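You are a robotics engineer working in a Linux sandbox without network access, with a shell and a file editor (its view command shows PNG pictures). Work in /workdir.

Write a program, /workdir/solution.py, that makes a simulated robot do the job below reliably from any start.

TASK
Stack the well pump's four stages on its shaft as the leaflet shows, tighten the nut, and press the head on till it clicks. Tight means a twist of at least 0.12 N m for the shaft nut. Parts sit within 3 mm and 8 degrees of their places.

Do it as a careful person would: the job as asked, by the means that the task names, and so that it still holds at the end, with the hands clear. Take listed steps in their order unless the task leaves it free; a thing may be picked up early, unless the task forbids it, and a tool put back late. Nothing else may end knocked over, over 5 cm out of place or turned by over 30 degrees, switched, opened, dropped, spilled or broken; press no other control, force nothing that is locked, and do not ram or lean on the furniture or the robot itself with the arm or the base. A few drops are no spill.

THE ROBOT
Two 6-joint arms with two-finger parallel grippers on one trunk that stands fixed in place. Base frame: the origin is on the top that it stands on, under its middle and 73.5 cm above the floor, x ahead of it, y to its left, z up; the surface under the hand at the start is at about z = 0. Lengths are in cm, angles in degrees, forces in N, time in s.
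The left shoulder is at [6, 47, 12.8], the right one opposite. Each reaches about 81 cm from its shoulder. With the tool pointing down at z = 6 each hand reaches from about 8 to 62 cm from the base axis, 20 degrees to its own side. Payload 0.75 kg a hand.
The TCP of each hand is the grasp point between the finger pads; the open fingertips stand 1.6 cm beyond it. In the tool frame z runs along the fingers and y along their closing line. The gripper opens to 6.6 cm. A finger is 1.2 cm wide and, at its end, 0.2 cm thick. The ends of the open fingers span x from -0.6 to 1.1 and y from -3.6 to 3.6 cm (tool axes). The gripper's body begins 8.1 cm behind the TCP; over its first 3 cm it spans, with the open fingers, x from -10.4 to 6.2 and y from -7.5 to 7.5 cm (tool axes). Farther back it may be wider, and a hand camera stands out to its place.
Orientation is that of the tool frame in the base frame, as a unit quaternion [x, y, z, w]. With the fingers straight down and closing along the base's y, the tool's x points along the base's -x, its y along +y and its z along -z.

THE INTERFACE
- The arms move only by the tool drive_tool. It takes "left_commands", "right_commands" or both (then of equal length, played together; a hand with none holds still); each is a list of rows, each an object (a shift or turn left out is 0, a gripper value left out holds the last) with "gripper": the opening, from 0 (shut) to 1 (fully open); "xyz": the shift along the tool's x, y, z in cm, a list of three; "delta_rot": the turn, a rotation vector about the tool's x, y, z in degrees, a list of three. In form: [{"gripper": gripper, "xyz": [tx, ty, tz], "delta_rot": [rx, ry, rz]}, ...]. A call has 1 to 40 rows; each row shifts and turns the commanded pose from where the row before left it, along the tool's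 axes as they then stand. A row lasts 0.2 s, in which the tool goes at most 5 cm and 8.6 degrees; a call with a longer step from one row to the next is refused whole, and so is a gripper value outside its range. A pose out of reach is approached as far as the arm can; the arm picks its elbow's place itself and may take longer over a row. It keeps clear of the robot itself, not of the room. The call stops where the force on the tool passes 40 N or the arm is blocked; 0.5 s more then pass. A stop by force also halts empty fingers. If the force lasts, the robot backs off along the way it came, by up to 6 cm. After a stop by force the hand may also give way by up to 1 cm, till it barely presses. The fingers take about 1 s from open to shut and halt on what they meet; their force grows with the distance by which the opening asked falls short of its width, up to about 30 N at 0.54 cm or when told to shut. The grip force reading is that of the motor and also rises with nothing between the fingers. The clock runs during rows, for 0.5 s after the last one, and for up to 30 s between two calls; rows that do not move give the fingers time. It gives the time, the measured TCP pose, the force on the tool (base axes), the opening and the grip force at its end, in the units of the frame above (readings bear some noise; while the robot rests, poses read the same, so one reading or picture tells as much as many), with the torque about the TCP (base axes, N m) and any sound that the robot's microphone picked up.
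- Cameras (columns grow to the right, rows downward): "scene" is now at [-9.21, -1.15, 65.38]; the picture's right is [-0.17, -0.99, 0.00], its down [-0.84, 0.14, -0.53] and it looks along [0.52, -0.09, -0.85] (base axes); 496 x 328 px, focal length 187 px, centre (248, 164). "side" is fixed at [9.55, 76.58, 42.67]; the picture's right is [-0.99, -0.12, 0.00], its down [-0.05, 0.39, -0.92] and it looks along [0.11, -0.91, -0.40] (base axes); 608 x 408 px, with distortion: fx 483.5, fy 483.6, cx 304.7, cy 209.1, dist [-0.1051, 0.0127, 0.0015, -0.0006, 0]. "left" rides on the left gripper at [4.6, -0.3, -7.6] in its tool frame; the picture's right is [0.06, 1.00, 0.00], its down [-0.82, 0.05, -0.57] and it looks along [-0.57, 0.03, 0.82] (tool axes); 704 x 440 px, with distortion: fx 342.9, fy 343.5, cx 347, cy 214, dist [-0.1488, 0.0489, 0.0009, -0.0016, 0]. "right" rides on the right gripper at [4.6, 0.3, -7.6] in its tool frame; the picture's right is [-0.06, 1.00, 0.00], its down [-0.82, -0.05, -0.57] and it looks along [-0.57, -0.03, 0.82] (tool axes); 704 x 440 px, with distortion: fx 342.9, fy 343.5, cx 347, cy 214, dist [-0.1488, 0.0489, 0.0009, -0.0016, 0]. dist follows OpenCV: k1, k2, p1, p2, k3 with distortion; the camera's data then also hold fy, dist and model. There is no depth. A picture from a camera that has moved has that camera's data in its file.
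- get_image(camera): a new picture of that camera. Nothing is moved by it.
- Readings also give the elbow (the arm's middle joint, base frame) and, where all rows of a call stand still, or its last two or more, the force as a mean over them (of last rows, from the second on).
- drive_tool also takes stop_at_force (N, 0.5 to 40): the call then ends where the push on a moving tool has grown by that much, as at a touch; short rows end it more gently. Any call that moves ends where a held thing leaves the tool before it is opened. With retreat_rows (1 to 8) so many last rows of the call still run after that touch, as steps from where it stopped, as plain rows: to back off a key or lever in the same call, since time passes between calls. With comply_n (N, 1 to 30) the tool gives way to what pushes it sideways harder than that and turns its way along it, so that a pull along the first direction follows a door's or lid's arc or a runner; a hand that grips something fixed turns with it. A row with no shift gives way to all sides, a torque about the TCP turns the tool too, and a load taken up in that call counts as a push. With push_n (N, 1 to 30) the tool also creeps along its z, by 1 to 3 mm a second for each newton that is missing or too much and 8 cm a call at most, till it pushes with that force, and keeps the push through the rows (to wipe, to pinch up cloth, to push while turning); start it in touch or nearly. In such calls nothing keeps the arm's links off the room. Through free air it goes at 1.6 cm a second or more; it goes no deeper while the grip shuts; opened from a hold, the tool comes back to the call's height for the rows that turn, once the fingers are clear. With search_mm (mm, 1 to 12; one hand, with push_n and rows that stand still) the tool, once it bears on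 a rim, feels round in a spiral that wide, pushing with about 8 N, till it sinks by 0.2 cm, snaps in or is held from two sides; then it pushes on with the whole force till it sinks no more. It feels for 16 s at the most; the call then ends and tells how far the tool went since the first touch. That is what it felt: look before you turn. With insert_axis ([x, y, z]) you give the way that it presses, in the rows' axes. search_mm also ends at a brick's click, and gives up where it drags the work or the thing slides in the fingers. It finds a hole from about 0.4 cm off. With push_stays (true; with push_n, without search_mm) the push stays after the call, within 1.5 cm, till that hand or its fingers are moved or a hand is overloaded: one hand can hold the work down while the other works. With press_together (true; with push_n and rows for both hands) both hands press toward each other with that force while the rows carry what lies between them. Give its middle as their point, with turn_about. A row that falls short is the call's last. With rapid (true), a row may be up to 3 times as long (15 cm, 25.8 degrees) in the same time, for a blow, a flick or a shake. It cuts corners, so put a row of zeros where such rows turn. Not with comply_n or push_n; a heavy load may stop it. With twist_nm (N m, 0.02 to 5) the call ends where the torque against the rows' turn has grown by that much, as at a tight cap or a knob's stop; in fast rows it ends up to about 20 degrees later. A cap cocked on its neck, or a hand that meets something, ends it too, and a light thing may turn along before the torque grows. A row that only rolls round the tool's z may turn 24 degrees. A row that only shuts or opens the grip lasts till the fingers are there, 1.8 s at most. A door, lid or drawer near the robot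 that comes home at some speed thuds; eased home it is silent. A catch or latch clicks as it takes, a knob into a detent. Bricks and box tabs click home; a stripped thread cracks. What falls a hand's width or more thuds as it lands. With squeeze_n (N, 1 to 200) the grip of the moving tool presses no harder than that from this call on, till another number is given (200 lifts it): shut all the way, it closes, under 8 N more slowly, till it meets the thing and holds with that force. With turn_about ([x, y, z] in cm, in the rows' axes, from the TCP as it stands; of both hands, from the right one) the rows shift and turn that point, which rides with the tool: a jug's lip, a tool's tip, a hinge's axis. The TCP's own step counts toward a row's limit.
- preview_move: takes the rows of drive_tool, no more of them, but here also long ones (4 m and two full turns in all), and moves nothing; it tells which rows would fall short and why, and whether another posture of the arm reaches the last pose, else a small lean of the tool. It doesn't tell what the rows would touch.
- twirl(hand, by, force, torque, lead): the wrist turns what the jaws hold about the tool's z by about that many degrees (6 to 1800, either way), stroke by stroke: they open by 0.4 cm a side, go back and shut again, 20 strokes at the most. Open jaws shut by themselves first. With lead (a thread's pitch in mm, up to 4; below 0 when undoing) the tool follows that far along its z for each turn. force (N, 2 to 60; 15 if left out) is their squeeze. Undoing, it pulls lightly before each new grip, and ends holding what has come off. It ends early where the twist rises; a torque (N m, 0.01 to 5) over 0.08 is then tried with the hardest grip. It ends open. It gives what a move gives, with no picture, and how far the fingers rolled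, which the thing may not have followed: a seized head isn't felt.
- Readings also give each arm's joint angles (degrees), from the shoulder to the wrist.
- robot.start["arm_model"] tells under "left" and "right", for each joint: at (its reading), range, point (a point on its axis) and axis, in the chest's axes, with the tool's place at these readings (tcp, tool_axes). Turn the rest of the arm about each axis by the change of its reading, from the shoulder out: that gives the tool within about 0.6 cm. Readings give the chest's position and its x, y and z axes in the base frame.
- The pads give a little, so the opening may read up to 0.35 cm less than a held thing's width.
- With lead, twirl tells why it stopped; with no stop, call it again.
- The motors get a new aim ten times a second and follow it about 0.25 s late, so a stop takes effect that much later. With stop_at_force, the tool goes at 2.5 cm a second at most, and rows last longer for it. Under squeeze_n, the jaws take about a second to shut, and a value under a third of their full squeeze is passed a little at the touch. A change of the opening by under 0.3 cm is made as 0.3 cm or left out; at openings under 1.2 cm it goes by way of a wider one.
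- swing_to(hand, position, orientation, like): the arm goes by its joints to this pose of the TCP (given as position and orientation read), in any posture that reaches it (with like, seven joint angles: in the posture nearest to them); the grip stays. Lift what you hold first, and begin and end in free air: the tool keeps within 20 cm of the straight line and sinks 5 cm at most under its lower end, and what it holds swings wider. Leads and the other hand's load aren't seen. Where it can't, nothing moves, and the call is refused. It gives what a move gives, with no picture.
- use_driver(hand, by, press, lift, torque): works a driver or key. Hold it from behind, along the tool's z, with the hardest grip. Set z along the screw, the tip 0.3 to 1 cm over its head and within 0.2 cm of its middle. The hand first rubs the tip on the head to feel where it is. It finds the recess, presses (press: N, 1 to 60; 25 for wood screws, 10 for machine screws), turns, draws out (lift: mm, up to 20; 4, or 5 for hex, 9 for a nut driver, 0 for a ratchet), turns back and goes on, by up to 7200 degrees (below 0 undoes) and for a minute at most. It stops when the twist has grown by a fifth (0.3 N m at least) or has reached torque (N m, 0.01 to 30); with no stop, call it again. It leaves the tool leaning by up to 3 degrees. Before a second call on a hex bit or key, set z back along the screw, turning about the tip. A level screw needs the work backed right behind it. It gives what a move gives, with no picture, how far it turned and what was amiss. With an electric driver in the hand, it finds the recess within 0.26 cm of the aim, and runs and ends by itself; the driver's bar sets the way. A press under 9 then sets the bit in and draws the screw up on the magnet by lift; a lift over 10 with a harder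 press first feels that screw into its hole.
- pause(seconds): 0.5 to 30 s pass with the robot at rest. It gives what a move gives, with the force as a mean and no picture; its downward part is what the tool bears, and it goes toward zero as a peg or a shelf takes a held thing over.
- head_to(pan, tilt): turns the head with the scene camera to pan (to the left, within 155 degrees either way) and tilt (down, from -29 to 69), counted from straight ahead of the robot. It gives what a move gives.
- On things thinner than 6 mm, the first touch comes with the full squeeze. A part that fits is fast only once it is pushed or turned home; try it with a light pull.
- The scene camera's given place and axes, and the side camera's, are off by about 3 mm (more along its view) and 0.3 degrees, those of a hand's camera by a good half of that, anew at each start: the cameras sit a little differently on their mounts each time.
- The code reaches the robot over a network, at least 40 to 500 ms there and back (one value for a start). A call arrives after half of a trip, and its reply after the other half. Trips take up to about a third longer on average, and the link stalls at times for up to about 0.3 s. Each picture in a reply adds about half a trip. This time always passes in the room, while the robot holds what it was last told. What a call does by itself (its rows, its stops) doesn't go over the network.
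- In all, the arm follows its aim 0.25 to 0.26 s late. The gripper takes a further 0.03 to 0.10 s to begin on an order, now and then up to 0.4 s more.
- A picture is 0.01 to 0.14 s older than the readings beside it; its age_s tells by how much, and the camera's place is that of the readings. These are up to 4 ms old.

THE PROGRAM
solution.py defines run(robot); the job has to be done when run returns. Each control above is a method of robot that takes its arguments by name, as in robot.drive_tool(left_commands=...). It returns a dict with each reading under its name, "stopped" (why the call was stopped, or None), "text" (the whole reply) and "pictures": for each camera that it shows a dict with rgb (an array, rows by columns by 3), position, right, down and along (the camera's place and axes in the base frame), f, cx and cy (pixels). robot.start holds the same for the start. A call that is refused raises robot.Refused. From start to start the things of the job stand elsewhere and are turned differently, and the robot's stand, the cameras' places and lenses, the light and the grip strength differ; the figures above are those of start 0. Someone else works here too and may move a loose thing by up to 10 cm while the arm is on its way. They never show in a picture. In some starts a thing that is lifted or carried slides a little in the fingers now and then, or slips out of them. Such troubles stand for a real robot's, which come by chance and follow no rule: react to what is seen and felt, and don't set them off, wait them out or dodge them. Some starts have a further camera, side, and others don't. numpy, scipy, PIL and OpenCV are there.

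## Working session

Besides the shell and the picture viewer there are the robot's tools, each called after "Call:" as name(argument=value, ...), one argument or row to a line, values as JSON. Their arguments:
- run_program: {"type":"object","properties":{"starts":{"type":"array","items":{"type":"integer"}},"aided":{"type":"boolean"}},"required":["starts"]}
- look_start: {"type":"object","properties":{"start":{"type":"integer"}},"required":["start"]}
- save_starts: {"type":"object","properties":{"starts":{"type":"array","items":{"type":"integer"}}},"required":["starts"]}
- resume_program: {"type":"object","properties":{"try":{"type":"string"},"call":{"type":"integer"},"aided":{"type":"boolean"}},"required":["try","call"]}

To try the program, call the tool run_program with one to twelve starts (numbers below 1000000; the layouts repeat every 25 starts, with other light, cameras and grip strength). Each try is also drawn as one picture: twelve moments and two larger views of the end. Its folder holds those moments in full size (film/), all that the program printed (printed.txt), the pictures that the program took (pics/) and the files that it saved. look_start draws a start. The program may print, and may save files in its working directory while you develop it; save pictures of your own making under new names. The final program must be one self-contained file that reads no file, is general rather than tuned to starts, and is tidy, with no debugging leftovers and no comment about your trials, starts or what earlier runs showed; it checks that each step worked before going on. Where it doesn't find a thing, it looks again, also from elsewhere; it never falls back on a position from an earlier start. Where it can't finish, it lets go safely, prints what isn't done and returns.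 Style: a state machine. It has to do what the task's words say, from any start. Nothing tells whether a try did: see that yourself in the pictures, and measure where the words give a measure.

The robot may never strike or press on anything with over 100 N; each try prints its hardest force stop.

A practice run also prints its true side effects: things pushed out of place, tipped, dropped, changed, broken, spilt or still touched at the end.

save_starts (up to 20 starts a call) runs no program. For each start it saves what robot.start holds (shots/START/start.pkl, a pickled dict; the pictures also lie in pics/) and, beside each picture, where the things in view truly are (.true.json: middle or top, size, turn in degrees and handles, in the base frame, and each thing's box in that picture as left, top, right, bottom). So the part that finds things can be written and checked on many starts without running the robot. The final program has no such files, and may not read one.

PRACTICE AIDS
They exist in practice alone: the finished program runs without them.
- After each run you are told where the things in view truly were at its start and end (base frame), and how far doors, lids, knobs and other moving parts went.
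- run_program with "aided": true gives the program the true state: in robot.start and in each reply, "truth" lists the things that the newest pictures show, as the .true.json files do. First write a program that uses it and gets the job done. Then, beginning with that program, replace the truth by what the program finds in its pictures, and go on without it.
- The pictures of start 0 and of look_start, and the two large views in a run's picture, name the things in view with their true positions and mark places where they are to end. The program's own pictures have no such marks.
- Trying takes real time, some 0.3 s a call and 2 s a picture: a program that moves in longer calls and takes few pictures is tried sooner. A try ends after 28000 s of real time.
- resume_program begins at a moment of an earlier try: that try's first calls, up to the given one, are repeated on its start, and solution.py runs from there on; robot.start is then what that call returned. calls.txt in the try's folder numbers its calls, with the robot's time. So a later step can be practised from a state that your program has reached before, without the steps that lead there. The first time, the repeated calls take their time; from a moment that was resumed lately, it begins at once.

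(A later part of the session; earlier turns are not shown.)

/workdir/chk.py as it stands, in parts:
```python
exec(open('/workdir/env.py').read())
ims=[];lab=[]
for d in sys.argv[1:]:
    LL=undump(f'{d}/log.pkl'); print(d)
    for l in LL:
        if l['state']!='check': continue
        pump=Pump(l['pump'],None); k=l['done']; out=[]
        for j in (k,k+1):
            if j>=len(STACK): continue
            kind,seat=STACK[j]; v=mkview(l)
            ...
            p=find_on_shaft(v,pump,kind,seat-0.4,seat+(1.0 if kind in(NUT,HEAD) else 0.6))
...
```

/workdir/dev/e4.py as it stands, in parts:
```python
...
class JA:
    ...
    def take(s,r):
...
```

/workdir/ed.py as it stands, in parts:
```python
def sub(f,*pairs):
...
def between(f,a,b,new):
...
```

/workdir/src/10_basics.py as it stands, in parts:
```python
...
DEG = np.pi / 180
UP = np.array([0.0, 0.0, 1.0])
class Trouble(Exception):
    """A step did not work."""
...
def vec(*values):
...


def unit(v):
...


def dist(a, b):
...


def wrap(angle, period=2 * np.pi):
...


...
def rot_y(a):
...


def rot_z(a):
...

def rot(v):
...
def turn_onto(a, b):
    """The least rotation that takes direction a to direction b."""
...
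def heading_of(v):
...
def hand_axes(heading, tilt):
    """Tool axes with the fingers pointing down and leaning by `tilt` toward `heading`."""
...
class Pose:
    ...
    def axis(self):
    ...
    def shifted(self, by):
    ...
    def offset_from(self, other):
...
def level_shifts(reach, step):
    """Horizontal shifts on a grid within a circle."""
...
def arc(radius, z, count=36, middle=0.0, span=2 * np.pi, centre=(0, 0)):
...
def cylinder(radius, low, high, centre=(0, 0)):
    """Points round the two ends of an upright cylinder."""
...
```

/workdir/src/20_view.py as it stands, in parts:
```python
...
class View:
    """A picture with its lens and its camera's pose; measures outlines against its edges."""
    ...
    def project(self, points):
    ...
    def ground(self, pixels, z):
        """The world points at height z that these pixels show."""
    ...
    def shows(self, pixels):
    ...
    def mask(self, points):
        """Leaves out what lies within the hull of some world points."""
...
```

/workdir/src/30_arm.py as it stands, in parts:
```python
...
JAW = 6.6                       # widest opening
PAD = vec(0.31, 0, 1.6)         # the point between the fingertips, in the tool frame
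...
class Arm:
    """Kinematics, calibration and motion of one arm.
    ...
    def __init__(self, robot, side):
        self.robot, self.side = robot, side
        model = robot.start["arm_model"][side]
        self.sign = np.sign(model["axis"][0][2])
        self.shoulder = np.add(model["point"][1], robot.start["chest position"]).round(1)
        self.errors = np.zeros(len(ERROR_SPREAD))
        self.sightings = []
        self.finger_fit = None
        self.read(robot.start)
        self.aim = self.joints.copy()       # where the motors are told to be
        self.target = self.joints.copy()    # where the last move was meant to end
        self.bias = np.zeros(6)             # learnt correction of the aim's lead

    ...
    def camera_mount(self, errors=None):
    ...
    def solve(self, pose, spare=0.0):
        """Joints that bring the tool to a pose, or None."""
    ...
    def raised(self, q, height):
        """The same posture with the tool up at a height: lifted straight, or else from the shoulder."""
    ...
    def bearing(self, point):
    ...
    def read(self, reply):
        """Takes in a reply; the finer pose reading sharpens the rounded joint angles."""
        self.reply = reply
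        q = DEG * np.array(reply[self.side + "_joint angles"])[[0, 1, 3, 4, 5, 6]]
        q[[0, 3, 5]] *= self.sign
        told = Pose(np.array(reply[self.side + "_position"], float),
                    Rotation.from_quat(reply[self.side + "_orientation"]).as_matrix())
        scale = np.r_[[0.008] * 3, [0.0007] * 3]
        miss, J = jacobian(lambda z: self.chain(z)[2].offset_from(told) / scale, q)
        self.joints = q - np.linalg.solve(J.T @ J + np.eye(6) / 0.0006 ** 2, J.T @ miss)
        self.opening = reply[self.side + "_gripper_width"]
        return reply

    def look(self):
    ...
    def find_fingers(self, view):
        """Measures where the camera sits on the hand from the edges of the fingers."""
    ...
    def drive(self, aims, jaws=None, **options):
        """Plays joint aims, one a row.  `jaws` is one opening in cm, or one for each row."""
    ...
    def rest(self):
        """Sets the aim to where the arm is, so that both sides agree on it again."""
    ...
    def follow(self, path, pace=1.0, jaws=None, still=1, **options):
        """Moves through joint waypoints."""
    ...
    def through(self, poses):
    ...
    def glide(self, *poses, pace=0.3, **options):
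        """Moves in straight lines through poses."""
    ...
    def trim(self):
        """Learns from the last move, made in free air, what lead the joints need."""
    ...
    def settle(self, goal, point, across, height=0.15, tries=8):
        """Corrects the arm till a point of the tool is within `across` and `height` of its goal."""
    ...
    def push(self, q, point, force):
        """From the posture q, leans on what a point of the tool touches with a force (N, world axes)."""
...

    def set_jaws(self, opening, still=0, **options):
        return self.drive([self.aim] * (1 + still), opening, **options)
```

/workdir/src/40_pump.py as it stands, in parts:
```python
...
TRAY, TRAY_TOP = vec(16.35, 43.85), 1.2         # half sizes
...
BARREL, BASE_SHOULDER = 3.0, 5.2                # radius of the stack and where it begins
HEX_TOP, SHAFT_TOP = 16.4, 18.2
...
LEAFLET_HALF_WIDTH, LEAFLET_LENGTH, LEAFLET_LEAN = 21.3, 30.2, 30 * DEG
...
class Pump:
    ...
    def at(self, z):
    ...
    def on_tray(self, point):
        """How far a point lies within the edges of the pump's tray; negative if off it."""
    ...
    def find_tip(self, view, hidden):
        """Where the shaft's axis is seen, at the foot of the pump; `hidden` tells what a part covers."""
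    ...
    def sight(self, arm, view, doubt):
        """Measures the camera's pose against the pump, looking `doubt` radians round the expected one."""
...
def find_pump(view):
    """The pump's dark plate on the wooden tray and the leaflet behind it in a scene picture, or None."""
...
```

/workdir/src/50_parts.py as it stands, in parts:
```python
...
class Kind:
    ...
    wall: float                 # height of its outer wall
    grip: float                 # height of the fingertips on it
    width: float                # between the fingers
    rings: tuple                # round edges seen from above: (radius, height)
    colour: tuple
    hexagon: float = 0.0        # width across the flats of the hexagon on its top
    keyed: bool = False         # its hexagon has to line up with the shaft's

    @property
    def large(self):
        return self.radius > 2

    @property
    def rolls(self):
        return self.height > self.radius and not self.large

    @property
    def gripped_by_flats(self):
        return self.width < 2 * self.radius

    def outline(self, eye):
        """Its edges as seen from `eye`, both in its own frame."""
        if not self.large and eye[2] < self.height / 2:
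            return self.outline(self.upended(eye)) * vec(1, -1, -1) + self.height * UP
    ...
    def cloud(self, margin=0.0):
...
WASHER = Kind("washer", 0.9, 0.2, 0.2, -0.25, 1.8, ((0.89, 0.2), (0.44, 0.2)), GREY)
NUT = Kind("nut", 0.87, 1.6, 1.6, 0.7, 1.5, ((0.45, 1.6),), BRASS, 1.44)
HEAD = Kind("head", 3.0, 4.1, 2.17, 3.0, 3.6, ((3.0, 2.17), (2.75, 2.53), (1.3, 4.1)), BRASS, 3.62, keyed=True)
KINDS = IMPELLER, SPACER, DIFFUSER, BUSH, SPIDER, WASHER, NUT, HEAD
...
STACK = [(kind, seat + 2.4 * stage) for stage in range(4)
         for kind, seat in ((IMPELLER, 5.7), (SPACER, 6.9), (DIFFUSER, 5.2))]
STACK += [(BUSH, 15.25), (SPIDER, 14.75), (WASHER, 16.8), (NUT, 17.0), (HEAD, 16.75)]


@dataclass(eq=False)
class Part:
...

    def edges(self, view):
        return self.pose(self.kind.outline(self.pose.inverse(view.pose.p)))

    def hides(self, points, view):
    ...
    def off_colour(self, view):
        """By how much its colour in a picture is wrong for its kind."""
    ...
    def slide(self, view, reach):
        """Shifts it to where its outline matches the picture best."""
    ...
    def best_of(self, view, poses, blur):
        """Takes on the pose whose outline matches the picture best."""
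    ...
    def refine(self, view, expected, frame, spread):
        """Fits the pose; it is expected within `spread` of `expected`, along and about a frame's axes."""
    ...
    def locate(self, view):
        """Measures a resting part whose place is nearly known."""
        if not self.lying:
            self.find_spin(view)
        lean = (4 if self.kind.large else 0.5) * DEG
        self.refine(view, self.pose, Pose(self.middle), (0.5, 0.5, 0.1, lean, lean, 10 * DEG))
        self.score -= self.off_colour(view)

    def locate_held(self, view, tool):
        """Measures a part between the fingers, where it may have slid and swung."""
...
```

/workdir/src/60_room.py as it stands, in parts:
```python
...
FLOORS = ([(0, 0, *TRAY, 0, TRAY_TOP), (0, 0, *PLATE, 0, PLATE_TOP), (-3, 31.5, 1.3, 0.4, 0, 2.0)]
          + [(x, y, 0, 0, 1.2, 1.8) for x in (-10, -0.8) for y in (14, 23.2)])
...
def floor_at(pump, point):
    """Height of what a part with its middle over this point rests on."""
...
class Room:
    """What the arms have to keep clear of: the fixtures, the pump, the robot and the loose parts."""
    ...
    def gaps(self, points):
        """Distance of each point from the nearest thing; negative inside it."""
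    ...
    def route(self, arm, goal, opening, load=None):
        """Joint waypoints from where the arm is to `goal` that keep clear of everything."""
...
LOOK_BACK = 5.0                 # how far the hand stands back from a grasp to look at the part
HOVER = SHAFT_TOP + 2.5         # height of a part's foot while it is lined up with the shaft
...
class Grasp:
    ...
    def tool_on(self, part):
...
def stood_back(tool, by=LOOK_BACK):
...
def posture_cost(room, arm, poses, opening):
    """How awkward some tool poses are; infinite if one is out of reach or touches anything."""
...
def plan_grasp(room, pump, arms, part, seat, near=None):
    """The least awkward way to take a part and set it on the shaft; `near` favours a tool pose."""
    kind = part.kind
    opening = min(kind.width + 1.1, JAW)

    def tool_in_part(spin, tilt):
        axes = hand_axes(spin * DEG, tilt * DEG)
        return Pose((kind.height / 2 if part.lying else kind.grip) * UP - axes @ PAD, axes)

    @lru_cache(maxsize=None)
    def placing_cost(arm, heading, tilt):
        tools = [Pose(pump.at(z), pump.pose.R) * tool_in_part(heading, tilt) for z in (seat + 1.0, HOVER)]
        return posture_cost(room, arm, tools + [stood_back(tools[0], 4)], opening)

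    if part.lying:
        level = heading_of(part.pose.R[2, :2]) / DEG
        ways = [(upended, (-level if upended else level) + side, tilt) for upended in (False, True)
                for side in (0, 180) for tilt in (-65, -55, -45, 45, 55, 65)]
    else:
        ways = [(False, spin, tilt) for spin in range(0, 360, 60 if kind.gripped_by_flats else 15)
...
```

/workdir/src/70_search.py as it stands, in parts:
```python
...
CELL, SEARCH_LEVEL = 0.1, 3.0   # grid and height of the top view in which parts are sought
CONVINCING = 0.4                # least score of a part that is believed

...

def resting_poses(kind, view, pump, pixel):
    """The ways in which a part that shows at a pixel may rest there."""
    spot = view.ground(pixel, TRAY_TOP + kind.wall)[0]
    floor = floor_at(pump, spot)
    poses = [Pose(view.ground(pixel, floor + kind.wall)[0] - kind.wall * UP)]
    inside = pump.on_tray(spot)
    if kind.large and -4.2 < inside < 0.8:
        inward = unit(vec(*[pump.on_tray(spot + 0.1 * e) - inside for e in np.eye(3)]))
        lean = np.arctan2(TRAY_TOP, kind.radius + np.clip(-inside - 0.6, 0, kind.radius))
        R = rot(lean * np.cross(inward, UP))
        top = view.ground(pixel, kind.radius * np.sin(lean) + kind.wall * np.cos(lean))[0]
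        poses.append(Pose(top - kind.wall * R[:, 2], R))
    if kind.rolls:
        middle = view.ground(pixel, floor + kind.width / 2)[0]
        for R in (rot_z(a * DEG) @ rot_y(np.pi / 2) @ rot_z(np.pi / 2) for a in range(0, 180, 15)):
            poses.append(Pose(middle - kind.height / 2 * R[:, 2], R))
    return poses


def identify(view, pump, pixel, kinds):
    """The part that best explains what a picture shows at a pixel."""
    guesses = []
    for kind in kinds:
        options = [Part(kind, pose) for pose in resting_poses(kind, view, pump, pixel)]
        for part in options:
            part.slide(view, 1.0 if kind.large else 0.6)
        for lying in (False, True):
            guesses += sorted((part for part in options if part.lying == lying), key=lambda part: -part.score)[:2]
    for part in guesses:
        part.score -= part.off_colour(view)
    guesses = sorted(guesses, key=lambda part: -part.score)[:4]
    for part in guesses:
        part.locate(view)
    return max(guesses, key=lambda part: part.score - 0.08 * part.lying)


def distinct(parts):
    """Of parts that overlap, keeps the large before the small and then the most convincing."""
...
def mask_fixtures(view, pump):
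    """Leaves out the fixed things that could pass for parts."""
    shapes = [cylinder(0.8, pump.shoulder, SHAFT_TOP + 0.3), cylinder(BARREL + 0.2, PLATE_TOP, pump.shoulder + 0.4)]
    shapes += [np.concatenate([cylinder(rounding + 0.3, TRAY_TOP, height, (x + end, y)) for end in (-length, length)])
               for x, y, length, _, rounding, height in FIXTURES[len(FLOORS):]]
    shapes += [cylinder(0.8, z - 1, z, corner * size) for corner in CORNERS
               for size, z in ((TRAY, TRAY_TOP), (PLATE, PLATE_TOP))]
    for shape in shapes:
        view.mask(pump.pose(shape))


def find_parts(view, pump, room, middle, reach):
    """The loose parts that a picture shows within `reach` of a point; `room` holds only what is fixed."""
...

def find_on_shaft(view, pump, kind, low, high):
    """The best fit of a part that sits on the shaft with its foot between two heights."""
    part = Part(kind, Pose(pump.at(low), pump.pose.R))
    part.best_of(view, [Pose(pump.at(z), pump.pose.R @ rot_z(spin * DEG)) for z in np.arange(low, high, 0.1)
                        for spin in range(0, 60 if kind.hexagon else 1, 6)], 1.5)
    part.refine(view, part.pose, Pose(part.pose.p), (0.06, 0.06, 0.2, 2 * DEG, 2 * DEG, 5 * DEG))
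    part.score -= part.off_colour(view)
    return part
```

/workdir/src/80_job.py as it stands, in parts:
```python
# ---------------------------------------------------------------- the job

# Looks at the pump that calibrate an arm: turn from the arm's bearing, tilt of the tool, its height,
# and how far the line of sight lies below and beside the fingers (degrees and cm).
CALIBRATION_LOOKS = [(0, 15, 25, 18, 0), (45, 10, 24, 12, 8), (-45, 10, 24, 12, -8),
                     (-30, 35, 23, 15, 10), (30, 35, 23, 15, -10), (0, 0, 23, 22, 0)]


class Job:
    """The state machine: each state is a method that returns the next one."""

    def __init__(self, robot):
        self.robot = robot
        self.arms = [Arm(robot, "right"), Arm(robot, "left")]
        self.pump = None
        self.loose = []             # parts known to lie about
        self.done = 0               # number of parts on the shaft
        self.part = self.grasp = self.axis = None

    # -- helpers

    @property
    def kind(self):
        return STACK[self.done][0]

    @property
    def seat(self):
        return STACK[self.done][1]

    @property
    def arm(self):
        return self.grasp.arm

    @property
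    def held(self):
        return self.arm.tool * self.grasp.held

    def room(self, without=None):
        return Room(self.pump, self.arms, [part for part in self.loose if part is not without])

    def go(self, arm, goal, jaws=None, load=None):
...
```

View /workdir/v.png

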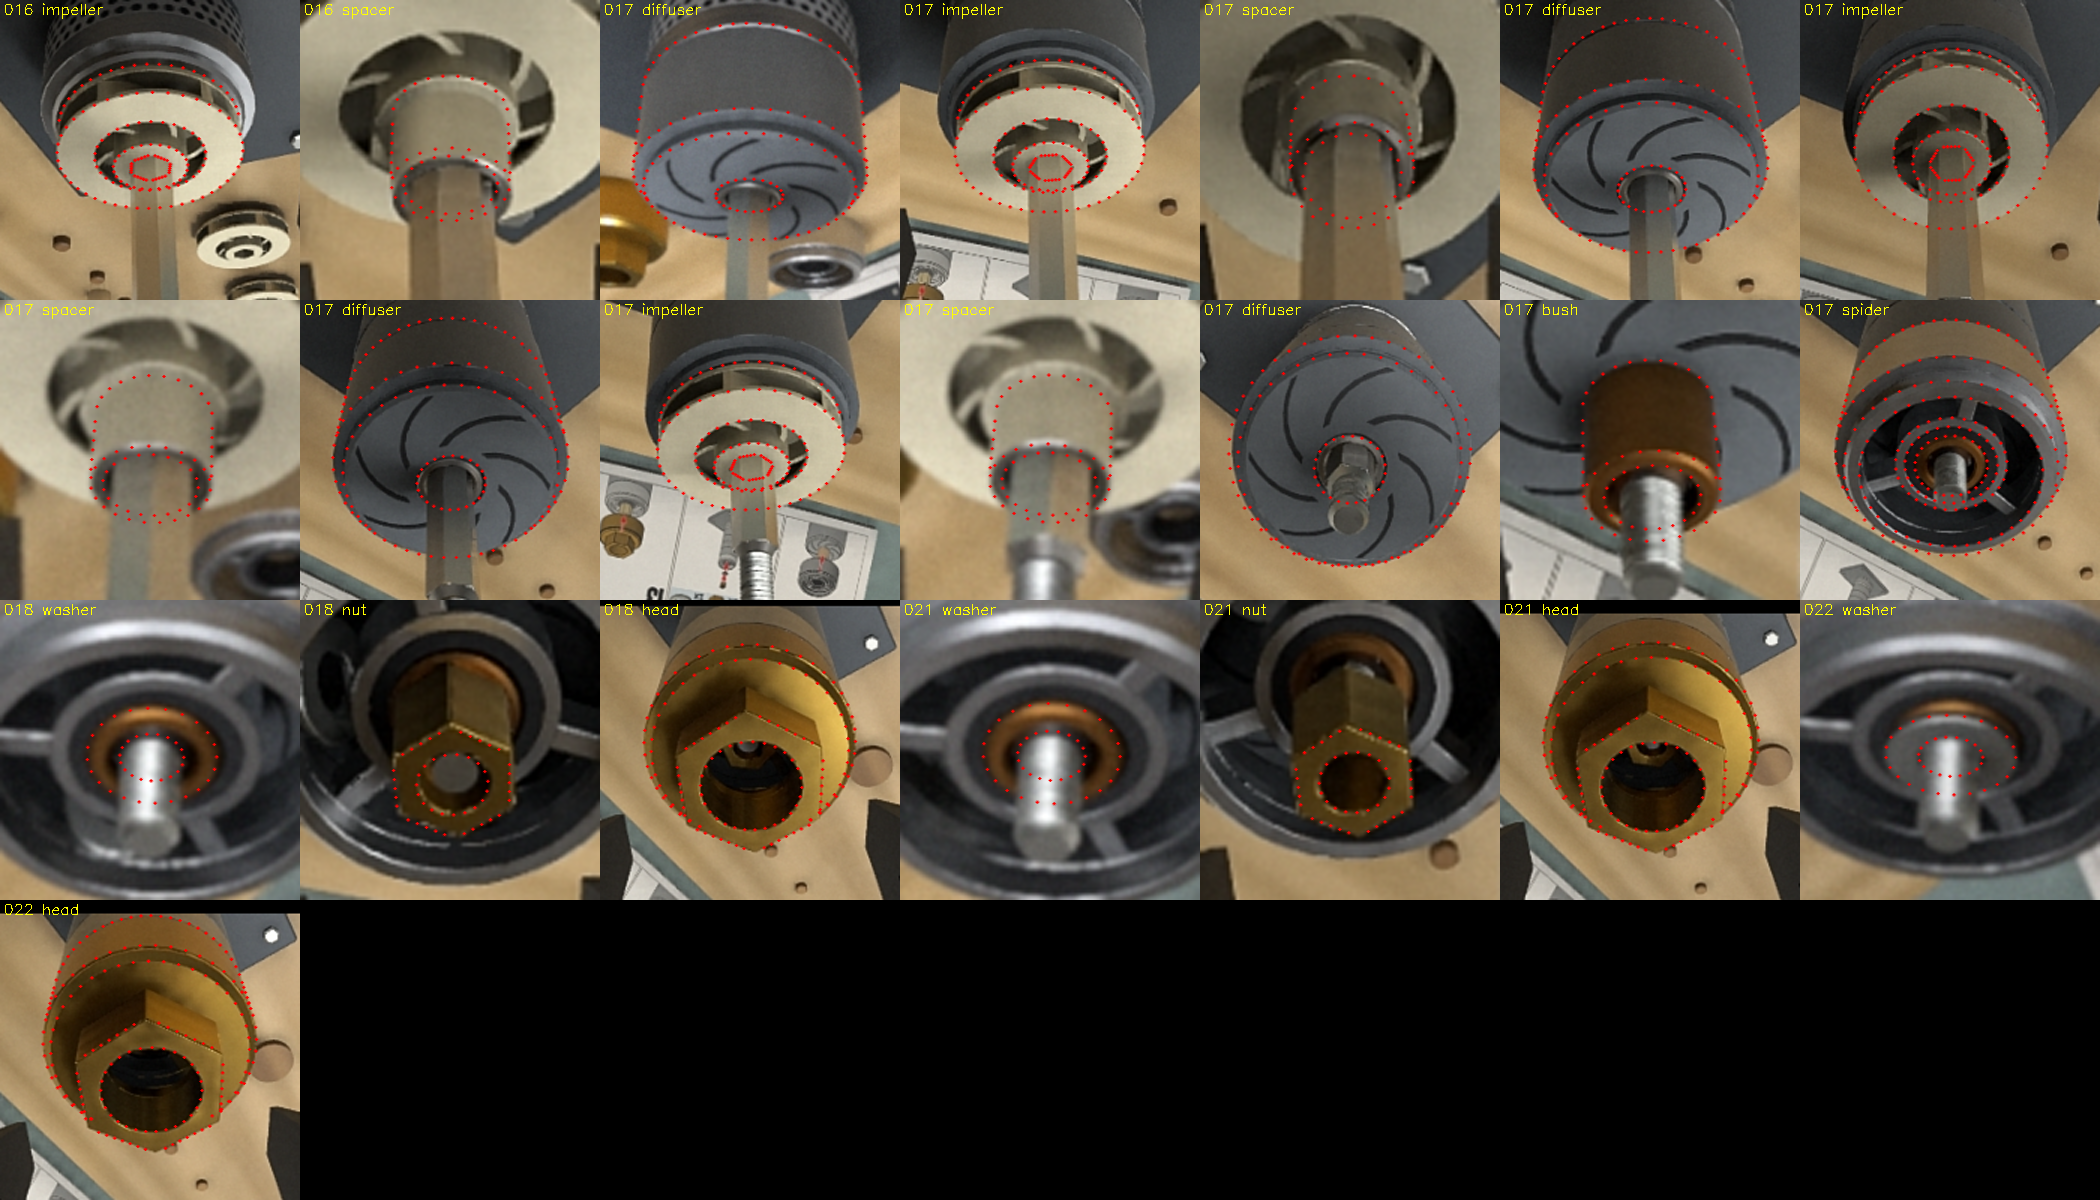

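```bash
cd /workdir
python3 - <<'E'
from ed import *
sub('src/50_parts.py','''        self.score -= self.off_colour(view)

    def locate_held''','''        self.score -= self.off_colour(view) + 0.06 * self.lying

    def locate_held''',
'''    @property
    def lying(self):
        return abs(self.pose.axis[2]) < 0.5
''','''    @property
    def lean(self):
        return np.arccos(min(abs(self.pose.axis[2]), 1))

    @property
    def lying(self):
        return self.lean > 60 * DEG
''',
'''    def edges(self, view):''','''    def edges(self, view):''',
'''(NUT, 17.0), (HEAD, 16.75)]
''','''(NUT, 17.0), (HEAD, 16.75)]
# Where those come to rest first that have to be turned or pressed from there.
LANDING = {NUT: 17.7, HEAD: 17.25}
''')
sub('src/70_search.py','key=lambda part: part.score - 0.08 * part.lying','key=lambda part: part.score','CONVINCING = 0.4 ','CONVINCING = 0.38',
'''    for shape in shapes:
        view.mask(pump.pose(shape))
''','''    for shape in shapes:
        view.mask(pump.pose(shape))
    for side in (-1, 1):
        view.mask(pump.leaflet(cylinder(0.9, 0, 1, (0.6, side * (LEAFLET_HALF_WIDTH - 0.5)))))
''')
between('src/70_search.py','def resting_poses','def identify','''def spots_above_floor(view, pump, pixel, height):
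    """The points that a pixel may show, given their height above the table or whatever else is under them."""
    spots = {floor: view.ground(pixel, floor + height)[0] for floor in {0.0} | {top for *_, top in FLOORS}}
    return [spot for floor, spot in spots.items()
            if any(floor_at(pump, spot + shift) == floor for shift in level_shifts(0.4, 0.4))] or [spots[TRAY_TOP]]


def resting_poses(kind, view, pump, pixel):
    """The ways in which a part that shows at a pixel may rest there."""
    poses = [Pose(spot - kind.wall * UP) for spot in spots_above_floor(view, pump, pixel, kind.wall)]
    spot = view.ground(pixel, TRAY_TOP / 2 + kind.wall)[0]
    inside = pump.on_tray(spot)
    if kind.large and -4.2 < inside < 0.8:
        inward = unit(vec(*[pump.on_tray(spot + 0.1 * e) - inside for e in np.eye(3)]))
        lean = np.arctan2(TRAY_TOP, kind.radius + np.clip(-inside - 0.6, 0, kind.radius))
        R = rot(lean * np.cross(inward, UP))
        top = view.ground(pixel, kind.radius * np.sin(lean) + kind.wall * np.cos(lean))[0]
        poses.append(Pose(top - kind.wall * R[:, 2], R))
    for middle in spots_above_floor(view, pump, pixel, kind.width / 2) if kind.rolls else []:
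        for R in (rot_z(a * DEG) @ rot_y(np.pi / 2) @ rot_z(np.pi / 2) for a in range(0, 180, 15)):
            poses.append(Pose(middle - kind.height / 2 * R[:, 2], R))
    return poses


''')
between('src/70_search.py','def find_on_shaft',None,'''def find_on_shaft(view, pump, kind, seat):
    """A part that sits on the shaft at its seat or has stuck above it, or None."""
    if seat + kind.height < HEX_TOP:
        view.mask(pump.pose(cylinder(0.62, seat + kind.height + 0.3, HEX_TOP)))
    for low, high, least in ((seat - 0.3, seat + 1.0, 0.35), (seat + 1.0, SHAFT_TOP + 0.3, 0.5)):
        part = Part(kind, Pose(pump.at(low), pump.pose.R))
        part.best_of(view, [Pose(pump.at(z), pump.pose.R @ rot_z(spin * DEG)) for z in np.arange(low, high, 0.1)
                            for spin in range(0, 60 if kind.hexagon else 1, 6)], 1.5)
        part.refine(view, part.pose, Pose(part.pose.p), (0.06, 0.06, 0.2, 2 * DEG, 2 * DEG, 5 * DEG))
        part.score -= part.off_colour(view) * (3 if kind is WASHER else 1)    # the bush has the washer's outline
        if part.score > least:
            return part
    return None


''')
sub('src/60_room.py','''    opening = min(kind.width + 1.1, JAW)

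    def tool_in_part(spin, tilt):
        axes = hand_axes(spin * DEG, tilt * DEG)
        return Pose((kind.height / 2 if part.lying else kind.grip) * UP - axes @ PAD, axes)
''','''    opening = min(kind.width + 1.1, JAW)
    grip = kind.height / 2 if part.lying else kind.grip
    if floor_at(pump, part.middle) <= TRAY_TOP:
        grip = max(grip, -0.03)

    def tool_in_part(spin, tilt):
        axes = hand_axes(spin * DEG, tilt * DEG)
        return Pose(grip * UP - axes @ PAD, axes)
''')
sub('src/30_arm.py','''        self.finger_fit = None
        self.read(robot.start)''','''        self.finger_fit = None
        self.heard = ""                     # sounds since they were last cleared
        self.read(robot.start)''',
'''        self.opening = reply[self.side + "_gripper_width"]
''','''        self.opening = reply[self.side + "_gripper_width"]
        self.heard += str(reply.get("heard") or "")
''',
'''    def set_jaws(self''','''    def roll(self, angle, pace, jaws, twist=None):
        """Sets the jaws, then rolls the hand about its own axis; False if a twist (N m) ends that early."""
        rolls = np.linspace(0, angle, int(abs(angle) / (pace * 23 * DEG)) + 2)
        try:
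            self.drive([self.aim + vec(0, 0, 0, 0, 0, a) for a in rolls], jaws, **({"twist_nm": twist} if twist else {}))
        except Stopped as stop:
            if "torque" not in str(stop):
                raise
            return False
        return True

    def set_jaws(self''')
open('src/80_job.py','w').write('''# ---------------------------------------------------------------- the job

# Looks at the pump that calibrate an arm: turn from the arm's bearing, tilt of the tool, its height,
# and how far the line of sight lies below and beside the fingers (degrees and cm).
CALIBRATION_LOOKS = [(0, 15, 25, 18, 0), (45, 10, 24, 12, 8), (-45, 10, 24, 12, -8),
                     (-30, 35, 23, 15, 10), (30, 35, 23, 15, -10), (0, 0, 23, 22, 0)]
PATIENCE = 9                    # setbacks with one part before the job is given up
NUT_FREE, NUT_LIGHT = 2.5, 1.22     # openings that clear the nut and that hold it lightly
NUT_TWIST = 0.2                 # N m to which the nut is tightened
STROKE = 240 * DEG


class Job:
    """The state machine: each state is a method that returns the next one."""

    def __init__(self, robot):
        self.robot = robot
        self.arms = [Arm(robot, "right"), Arm(robot, "left")]
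        self.pump = None
        self.loose = []             # parts known to lie about
        self.done = 0               # number of parts that are in place
        self.setbacks = 0           # with the present part
        self.fastened = False       # the present part has been tightened or has clicked
        self.gripping = False
        self.part = self.grasp = None
        self.taken_at = None        # the tool's pose where the part was picked up
        self.axis = None            # where the working arm sees the shaft
        self.search_from = None

    # -- helpers

    @property
    def kind(self):
        return STACK[self.done][0]

    @property
    def seat(self):
        return STACK[self.done][1]

    @property
    def arm(self):
        return self.grasp.arm

    @property
    def held(self):
        return self.arm.tool * self.grasp.held

    @property
    def holding(self):
        return self.gripping and self.kind.width - 0.55 < self.arm.opening < self.kind.width + 0.35

    def at_shaft(self, point):
        return dist(point[:2], self.pump.pose.p[:2]) < 1.5

    def needed(self, kind):
        return sum(other is kind for other, _ in STACK[self.done:])

    def known(self, kind):
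        return sorted((part for part in self.loose if part.kind is kind), key=lambda part: -part.score)

    def room(self, without=None):
        return Room(self.pump, self.arms, [part for part in self.loose if part is not without])

    def note_parts(self, view, middle, reach):
        """Adds what a picture shows near a point to the known parts, and drops the unconvincing ones."""
        found = find_parts(view, self.pump, Room(self.pump, self.arms, []), middle, reach)
        self.loose = distinct([part for part in self.loose + found if part.score > CONVINCING])
        self.loose = [part for kind in KINDS for part in self.known(kind)[:self.needed(kind) + 1]]

    def go(self, arm, goal, jaws=None, load=None):
        """Takes an arm to a tool pose by a clear way."""
        q = arm.through([goal])[0]
        opening = max(arm.opening, jaws or 0)
        arm.follow(self.room().route(arm, q, opening, load), 1.0 if load is None else 0.7, jaws, still=2)
        arm.trim()

    @staticmethod
    def parking(arm):
        out = np.sign(arm.shoulder[1]) * 10 * DEG
        return Pose(arm.shoulder * vec(1, 1, 0) + rot_z(out) @ vec(24, 0, 25), hand_axes(out, 0))

    def make_way_for(self, arm):
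        for other in self.arms:
            if other is not arm and dist(other.tool.p, self.parking(other).p) > 5:
                self.go(other, self.parking(other))

    def look_at(self, arm, target, turn, tilt, height, below, beside=0):
        """A picture of a point from the nearest viewpoint to the given one that the arm can take."""
        for lean in range(tilt, 56, 5):
            axes = hand_axes(arm.bearing(target) + turn * DEG, lean * DEG)
            ray = axes @ vec(-np.sin(below * DEG), np.tan(beside * DEG), np.cos(below * DEG))
            mount = axes @ arm.camera_mount().p
            goal = Pose(target + ray * (height + mount[2] - target[2]) / ray[2] - mount, axes)
            if posture_cost(self.room(), arm, [goal], JAW) < np.inf:
                self.make_way_for(arm)
                self.go(arm, goal, JAW)
                return arm.look()
        return None

    def tool_for(self, foot, spin=0.0):
        """The tool pose that holds the part upright on the shaft's axis with its foot at a height."""
        return Pose(self.axis + foot * UP, self.pump.pose.R @ rot_z(self.grasp.spin + spin)) * self.grasp.held.inverse

    def lift_off_shaft(self):
        self.arm.glide(self.arm.tool.shifted(max(HOVER - self.held.p[2], 0) * UP), pace=0.25)

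    def let_go(self):
        arm = self.arm
        arm.follow([arm.joints], still=0)
        arm.set_jaws(self.grasp.opening, still=1)
        self.gripping = False
        back = [stood_back(arm.tool, by) for by in (LOOK_BACK, 3, 1.5, 0)]
        arm.glide(next(pose for pose in back if arm.solve(pose, spare=-0.6) is not None), pace=0.5, still=2)
        arm.trim()

    def setback(self, why, then):
        print(f"{self.kind.name}: {why}")
        self.setbacks += 1
        return then if self.setbacks <= PATIENCE else self.give_up

    def advance(self, state):
        """Runs one state and returns the next."""
        try:
            return state()
        except (Trouble, self.robot.Refused) as trouble:
            if state in (self.finish, self.give_up):
                print(f"The arms could not be parked: {trouble}")
                return None
            return self.setback(trouble, self.recover)

    # -- states: finding the way about

    def clear_view(self):
        for arm in self.arms:
            arm.rest()
            arm.follow([arm.raised(arm.joints, 25)] + arm.through([self.parking(arm)]))
        return self.seek_pump

    def seek_pump(self):
        for pan, tilt in ((0, 55), (-12, 50), (12, 60)):
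            self.robot.head_to(pan=pan, tilt=tilt)
            self.pump = find_pump(View(self.robot.get_image(camera="scene")["pictures"]["scene"]))
            if self.pump:
                return self.calibrate
        raise Trouble("the pump was not found")

    def calibrate(self):
        for arm in self.arms:
            arm.sightings = []
            for look in 2 * CALIBRATION_LOOKS:
                if len(arm.sightings) == len(CALIBRATION_LOOKS):
                    break
                view = self.look_at(arm, self.pump.at(4), *look)
                if view and not arm.finger_fit:
                    arm.find_fingers(view)
                if view and arm.finger_fit:
                    self.pump.sight(arm, view, max(7 / (1 + 0.8 * len(arm.sightings)), 1) * DEG)
            if len(arm.sightings) < 4:
                raise Trouble(f"the {arm.side} arm could not be calibrated")
        self.search_from = self.pump.pose(vec(8, 14, 0))
        return self.survey

    def survey(self):
        """Looks over the table, outward from one place, till all the parts still needed are known."""
        self.grasp = None
        spots = self.pump.pose(np.mgrid[-26:23:4, -54:55:4, 2.5:3].reshape(3, -1).T)
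        spots = spots[Room(self.pump, self.arms, []).gaps(spots) > 0.5]
        sides = np.sign(spots[:, 1] - self.pump.pose.p[1] / 2)
        order = np.linalg.norm(spots - self.search_from, axis=1)
        order += 25 * (sides != sides[np.argmin(order)]) - 3 * np.minimum(self.pump.on_tray(spots) + 3, 0)
        spots, sides, unseen = spots[np.argsort(order)], sides[np.argsort(order)], np.ones(len(spots), bool)
        turn = (0, 30, -30)[self.setbacks % 3]
        while unseen.any() and any(len(self.known(kind)) < self.needed(kind) for kind in KINDS):
            first = np.argmax(unseen)
            unseen[first] = False
            view = self.look_at(self.arms[int(sides[first] > 0)], spots[first], turn, -10, 23, 20)
            if view:
                rings = view.project(spots[:, None] + arc(3.2, 0, 10)[:, 0])
                unseen &= (view.shows(rings).mean(1) < 0.85) | (np.linalg.norm(spots - view.pose.p, axis=1) > 38)
                mask_fixtures(view, self.pump)
                self.note_parts(view, spots[first], 22)
        if not self.known(self.kind):
            return self.setback("it was not found", self.survey)
        return self.choose

    # -- states: fetching a part

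    def choose(self):
        if not self.known(self.kind):
            return self.survey
        plans = []
        for part in self.known(self.kind):
            cost, grasp = plan_grasp(self.room(part), self.pump, self.arms, part, self.seat)
            plans.append((cost + 10 * max(0.55 - part.score, 0), grasp, part))
        _, self.grasp, self.part = min(plans, key=lambda plan: plan[0])
        self.search_from = self.part.middle
        if self.grasp is None:
            self.loose = [part for part in self.loose if part.kind is not self.kind
                          and dist(part.middle, self.search_from) > 8]
            return self.setback("it cannot be reached", self.survey)
        self.make_way_for(self.arm)
        return self.inspect

    def inspect(self):
        """Looks at the part from just behind the grasp, till the grasp needs no more change."""
        for _ in range(3):
            self.go(self.arm, stood_back(self.grasp.tool_on(self.part)), JAW)
            view = self.arm.look()
            mask_fixtures(view, self.pump)
            self.part.slide(view, 1.0)
            self.part.locate(view)
            self.note_parts(view, self.part.middle, 8)
            there = [part for part in self.known(self.kind) if dist(part.middle, self.part.middle) < 2.5]
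            if not there:
                return self.setback("it is not where it was", self.survey)
            self.part = there[0]
            _, grasp = plan_grasp(self.room(self.part), self.pump, [self.arm], self.part, self.seat, self.arm.tool)
            if grasp is None:
                return self.setback("this arm cannot take it", self.choose)
            self.grasp = grasp
            change = stood_back(grasp.tool_on(self.part)).offset_from(self.arm.tool)
            if np.linalg.norm(change[:3]) < 2 and np.linalg.norm(change[3:]) < 16 * DEG:
                break
        return self.pick

    def pick(self):
        arm, kind, grasp = self.arm, self.kind, self.grasp
        tool = grasp.tool_on(self.part)
        self.go(arm, stood_back(tool), grasp.opening) if dist(arm.tool.p, stood_back(tool).p) > 2 else None
        self.loose = [part for part in self.loose if part is not self.part]
        near = stood_back(tool, min(kind.height - kind.grip + 0.8, 2.2))
        arm.glide(near, jaws=grasp.opening, still=2)
        arm.trim()
        arm.settle(near, PAD, 0.12, 0.25, tries=3)
        arm.glide(tool, pace=0.2)
        if arm.tool(PAD)[2] - tool(PAD)[2] > 0.55:
            raise Trouble("the fingers met something beside it")
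        arm.trim()
        arm.settle(tool, PAD, 0.18, 0.18, tries=2)
        arm.set_jaws(0, still=1)
        self.gripping = True
        if not self.holding:
            raise Trouble("the fingers missed it")
        grasp.held = arm.tool.inverse * (self.part.pose * kind.upended if grasp.upended else self.part.pose)
        grasp.held.p[1] = 0
        if self.at_shaft(self.held.p):
            self.lift_off_shaft()
        else:
            self.taken_at = arm.tool
            arm.glide(arm.tool.shifted(3 * UP))
        arm.trim()
        return self.carry

    def carry(self):
        self.axis = self.pump.pose.p
        self.go(self.arm, self.tool_for(HOVER), load=self.grasp.held(self.kind.cloud()))
        return self.line_up

    # -- states: fitting a part

    def line_up(self):
        """Measures the part in the fingers and the shaft's tip in one picture."""
        arm = self.arm
        view = arm.look()
        self.part.pose = self.held
        self.part.locate_held(view, arm.tool)
        if not self.holding or self.part.score < 0.35:
            raise Trouble("it is not in the fingers as it was")
        self.grasp.held = arm.tool.inverse * self.part.pose
        self.axis = self.pump.find_tip(view, lambda points: self.part.hides(points, view))
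        return self.hang_washer if self.kind is WASHER else self.lower

    def lower(self):
        """Feels the part down the shaft in short steps."""
        arm, landing = self.arm, LANDING.get(self.kind, self.seat)
        arm.glide(self.tool_for(SHAFT_TOP + 1.0))
        arm.trim()
        arm.settle(self.tool_for(SHAFT_TOP + 0.5), self.grasp.held.p, 0.06, 0.25)
        wiggles = 0
        while wiggles < 4:
            start = self.held.p[2]
            goal = max(start - (1.0 if start > HEX_TOP - 0.8 else 2.0), landing - 0.8)
            arm.glide(self.tool_for(goal), pace=0.25)
            height = self.held.p[2]
            if height < landing + (0.3 if wiggles or self.kind in LANDING else 0.15):
                return self.press if self.kind is HEAD else self.release
            if start - height < 0.25:
                wiggles += 1
                self.wiggle()
        raise Trouble("it does not go down the shaft")

    def wiggle(self):
        """Bears down lightly on a widening spiral, twisting a keyed part to and fro."""
        height = self.held.p[2] - 0.6
        self.arm.glide(*[self.tool_for(height, self.kind.keyed * a * np.sin(a) * 0.8 * DEG)
                         .shifted(0.03 * a * vec(np.cos(a), np.sin(a), 0)) for a in np.linspace(0, 4 * np.pi, 17)],
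                       pace=0.12)

    def hang_washer(self):
        """Lands the washer aslant on the tip and draws it across, so that its hole catches."""
        arm, upright = self.arm, self.tool_for(SHAFT_TOP)
        side = unit(upright.R[:, 1] * vec(1, 1, 0))

        def tool(rise, along, across, lean):
            washer = Pose(self.axis + (SHAFT_TOP + rise) * UP + along * np.cross(side, UP) + across * side,
                          rot(-lean * DEG * side) @ upright.R @ self.grasp.held.R)
            return washer * self.grasp.held.inverse
        for across in (0, 0.15, -0.15, 0.07, -0.07):
            arm.glide(tool(1.0, -0.2, across, 11))
            arm.trim()
            arm.settle(tool(0.45, -0.2, across, 11), self.grasp.held.p, 0.08, 0.15, tries=3)
            arm.glide(tool(-0.2, -0.2, across, 11), tool(-0.4, 0.15, across, 11), tool(-0.8, 0, 0, 6), pace=0.06)
            if self.held.p[2] < SHAFT_TOP - 0.35:
                return self.release
        raise Trouble("it does not go over the tip")

    def press(self):
        """Pushes the head down harder and harder, keeping it over the shaft so that it does not cock."""
        arm, start, crown = self.arm, self.arm.joints, self.grasp.held(HEAD.grip * UP)
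        rocking = [rot_z(a * DEG) @ vec(6, 0, 0) - 22 * UP for a in range(0, 360, 90)]
        arm.heard, sideways = "", np.zeros(3)
        for force in [-newtons * UP for newtons in range(5, 24, 3)] + rocking:
            if not force[:2].any():
                sideways = np.clip(sideways - 15 * (arm.tool(crown) - self.axis) * vec(1, 1, 0), -7, 7)
            arm.push(start, crown, force + sideways)
            self.fastened = "snap" in arm.heard or "click" in arm.heard
            if self.fastened:
                break
        return self.release

    def release(self):
        self.let_go()
        return self.check

    def check(self):
        """Looks, if need be from several sides, whether the part sits where it should."""
        kind, seen = self.kind, None
        for turn in (None, 25, -25):
            view = self.arm.look() if turn is None else self.look_at(self.arm, self.pump.at(self.seat + 2), turn, 20, 26, 15)
            part = view and find_on_shaft(view, self.pump, kind, self.seat)
            if not part:
                continue
            self.part = seen = part
            rise = part.pose.p[2] - self.seat
            if kind is NUT and not self.fastened and part.pose.p[2] < LANDING[NUT] + 0.25:
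                return self.tighten
            if rise < 0.25 and part.lean < (4 if kind.large else 8) * DEG and (self.fastened or kind not in LANDING):
                return self.next_part
        if seen is None:
            self.search_from = self.pump.pose.p
            return self.setback("it is not on the shaft", self.survey)
        return self.setback("it is not home", self.retake)

    def spanner(self, spin, point, height):
        """An arm, and its poses above and on the nut, with a point of the tool on the shaft's axis.

        The fingers stand as upright as the arm's reach allows, on two flats, and rolled well back.
        """
        def tool(arm, heading, tilt, z):
            R = turn_onto(-UP, hand_axes(arm.bearing(self.axis), tilt * DEG)[:, 2]) @ hand_axes(heading, 0)
            return Pose(self.axis + z * UP - R @ point, R)
        for tilt in range(0, 15, 2):
            options = []
            for arm in self.arms:
                for heading in spin + DEG * np.arange(0, 360, 60):
                    poses = tool(arm, heading, tilt + 8 * bool(tilt), SHAFT_TOP + 2.2), tool(arm, heading, tilt, height)
                    above, on = [arm.solve(pose) for pose in poses]
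                    if above is not None and on is not None:
                        options.append((abs(on[5] + STROKE / 2) + (arm is not self.arm), arm, *poses))
            if options:
                return min(options, key=lambda option: option[0])[1:]
        raise Trouble("the nut cannot be reached from above")

    def straddle_nut(self, spin, point, height):
        """Sets the open fingers on both sides of the nut; returns the tool's pose there."""
        arm, above, tool = self.spanner(spin, point, height)
        self.grasp = replace(self.grasp, arm=arm)
        self.make_way_for(arm)
        self.go(arm, above, NUT_FREE + 1)
        arm.glide(tool, pace=0.2, jaws=NUT_FREE + 0.5)
        arm.trim()
        arm.settle(tool, point, 0.08, 0.15, tries=4)
        return tool

    def tighten(self):
        """Runs the nut down in light strokes till it seats."""
        point, self.axis = PAD * UP, self.pump.pose.p
        tool = self.straddle_nut(heading_of(self.part.pose.R[:, 0]), point, self.part.pose.p[2] + 0.5)
        for _ in range(13):
            if not self.arm.roll(STROKE, 1.0, NUT_LIGHT, twist=0.1):
                return self.torque_up
            self.arm.roll(-STROKE, 1.0, NUT_FREE)
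            tool = tool.shifted(-min(0.08, tool(point)[2] - self.seat - 0.4) * UP)
            self.arm.settle(tool, point, 0.15, 0.25, tries=2)
        raise Trouble("it does not seat")

    def torque_up(self):
        """Takes the seated nut in the middle of the pads with the full grip and turns till it is tight."""
        arm = self.arm
        spin = heading_of(arm.tool.R[:, 1]) - np.pi / 2
        arm.set_jaws(NUT_FREE)
        arm.glide(stood_back(arm.tool, 1.5))
        self.straddle_nut(spin, PAD, self.seat + 0.4)
        self.arm.set_jaws(0, still=1)
        self.fastened = not self.arm.roll(60 * DEG, 0.12, 0, twist=NUT_TWIST)
        self.let_go()
        return self.check if self.fastened else self.setback("it is not tight yet", self.check)

    def next_part(self):
        if self.kind.radius == BARREL:
            self.pump.shoulder = self.seat + self.kind.wall
        if self.done + 1 == len(STACK):
            return self.finish
        self.done, self.setbacks, self.fastened, self.grasp = self.done + 1, 0, False, None
        return self.choose

    def finish(self):
        print("The pump is assembled.")
        self.make_way_for(None)

    # -- states: putting things right

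    def recover(self):
        """Goes on according to where the part in work is now."""
        if self.search_from is None:
            return self.clear_view
        if self.grasp is None:
            return self.survey
        arm = self.arm
        arm.follow([arm.joints], still=2)
        at_shaft = self.at_shaft(arm.tool(PAD))
        if self.holding:
            if at_shaft:
                self.lift_off_shaft()
            return self.carry if self.setbacks % 3 else self.put_back
        self.search_from = arm.tool(PAD)
        self.loose = [part for part in self.loose if part is not self.part]
        self.let_go()
        return self.check if at_shaft else self.survey

    def retake(self):
        """Prepares to lift a part that has stuck on the shaft and to fit it afresh."""
        self.fastened = False
        if self.kind is NUT and self.part.pose.p[2] < LANDING[NUT] + 0.25:
            return self.tighten
        spin = heading_of(self.part.pose.R[:, 0]) - heading_of(self.pump.pose.R[:, 0]) - self.grasp.spin
        spin = self.grasp.spin + self.kind.gripped_by_flats * wrap(spin, 60 * DEG)
        period = 60 * DEG if self.kind.hexagon else 2 * np.pi
        turn = heading_of(self.pump.pose.R[:, 0]) + spin - heading_of(self.part.pose.R[:, 0])
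        self.part.pose = self.part.pose * Pose(np.zeros(3), rot_z(turn - wrap(turn, period) * bool(self.kind.hexagon)))
        self.grasp = replace(self.grasp, upended=False)
        return self.pick

    def put_back(self):
        """Sets the part down where it was taken, to take it afresh."""
        self.go(self.arm, self.taken_at.shifted(3 * UP), load=self.grasp.held(self.kind.cloud()))
        self.arm.glide(self.taken_at, pace=0.2)
        self.let_go()
        self.search_from = self.taken_at(PAD)
        return self.survey

    def give_up(self):
        print("Not done: " + ", ".join(kind.name for kind, _ in STACK[self.done:]) + ".")
        if self.grasp and self.holding:
            if self.at_shaft(self.held.p):
                self.lift_off_shaft()
            self.put_back()
        elif self.grasp:
            self.let_go()
        if self.pump:
            self.make_way_for(None)


def run(robot):
    job = Job(robot)
    state = job.clear_view
    while state:
        state = job.advance(state)
''')
E
python3 det1.py runs/019_start{2,7,14,10}
```

```text
runs/019_start2 17 cpu 9
   BAD diffuser  [ 16.5 -29.9   1.4] []
   extra [('head', [15.0, -28.0], 0.57), ('diffuser', [-20.0, -22.0], 0.4)]
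runs/019_start7 17 cpu 10
   BAD spacer  [51.4  4.4  1.8] [('spac', 0.55, 1.4), ('spac', 0.51, 1.5), ('spac', 0.47, 1.6)]
   extra [('head', [13.0, -27.0], 0.67)]
runs/019_start14 16 cpu 10
   BAD diffuser  [ 17.2 -34.3   2.1] []
   ok  spacer L [54.1  3.3  0.8] [('spacL', 0.41, 0.1), ('spacL', 0.48, 0.1), ('wash', 0.44, 0.8)]
   extra [('head', [1.0, -34.0], 0.65)]
runs/019_start10 18 cpu 8
   ok  spider  [ 43.3 -12.1   2.5] [('spid', 0.71, 0.1), ('diff', 0.43, 0.6)]
   extra [('head', [18.0, -28.0], 0.67), ('washer', [9.0, -16.0], 0.56)]
```

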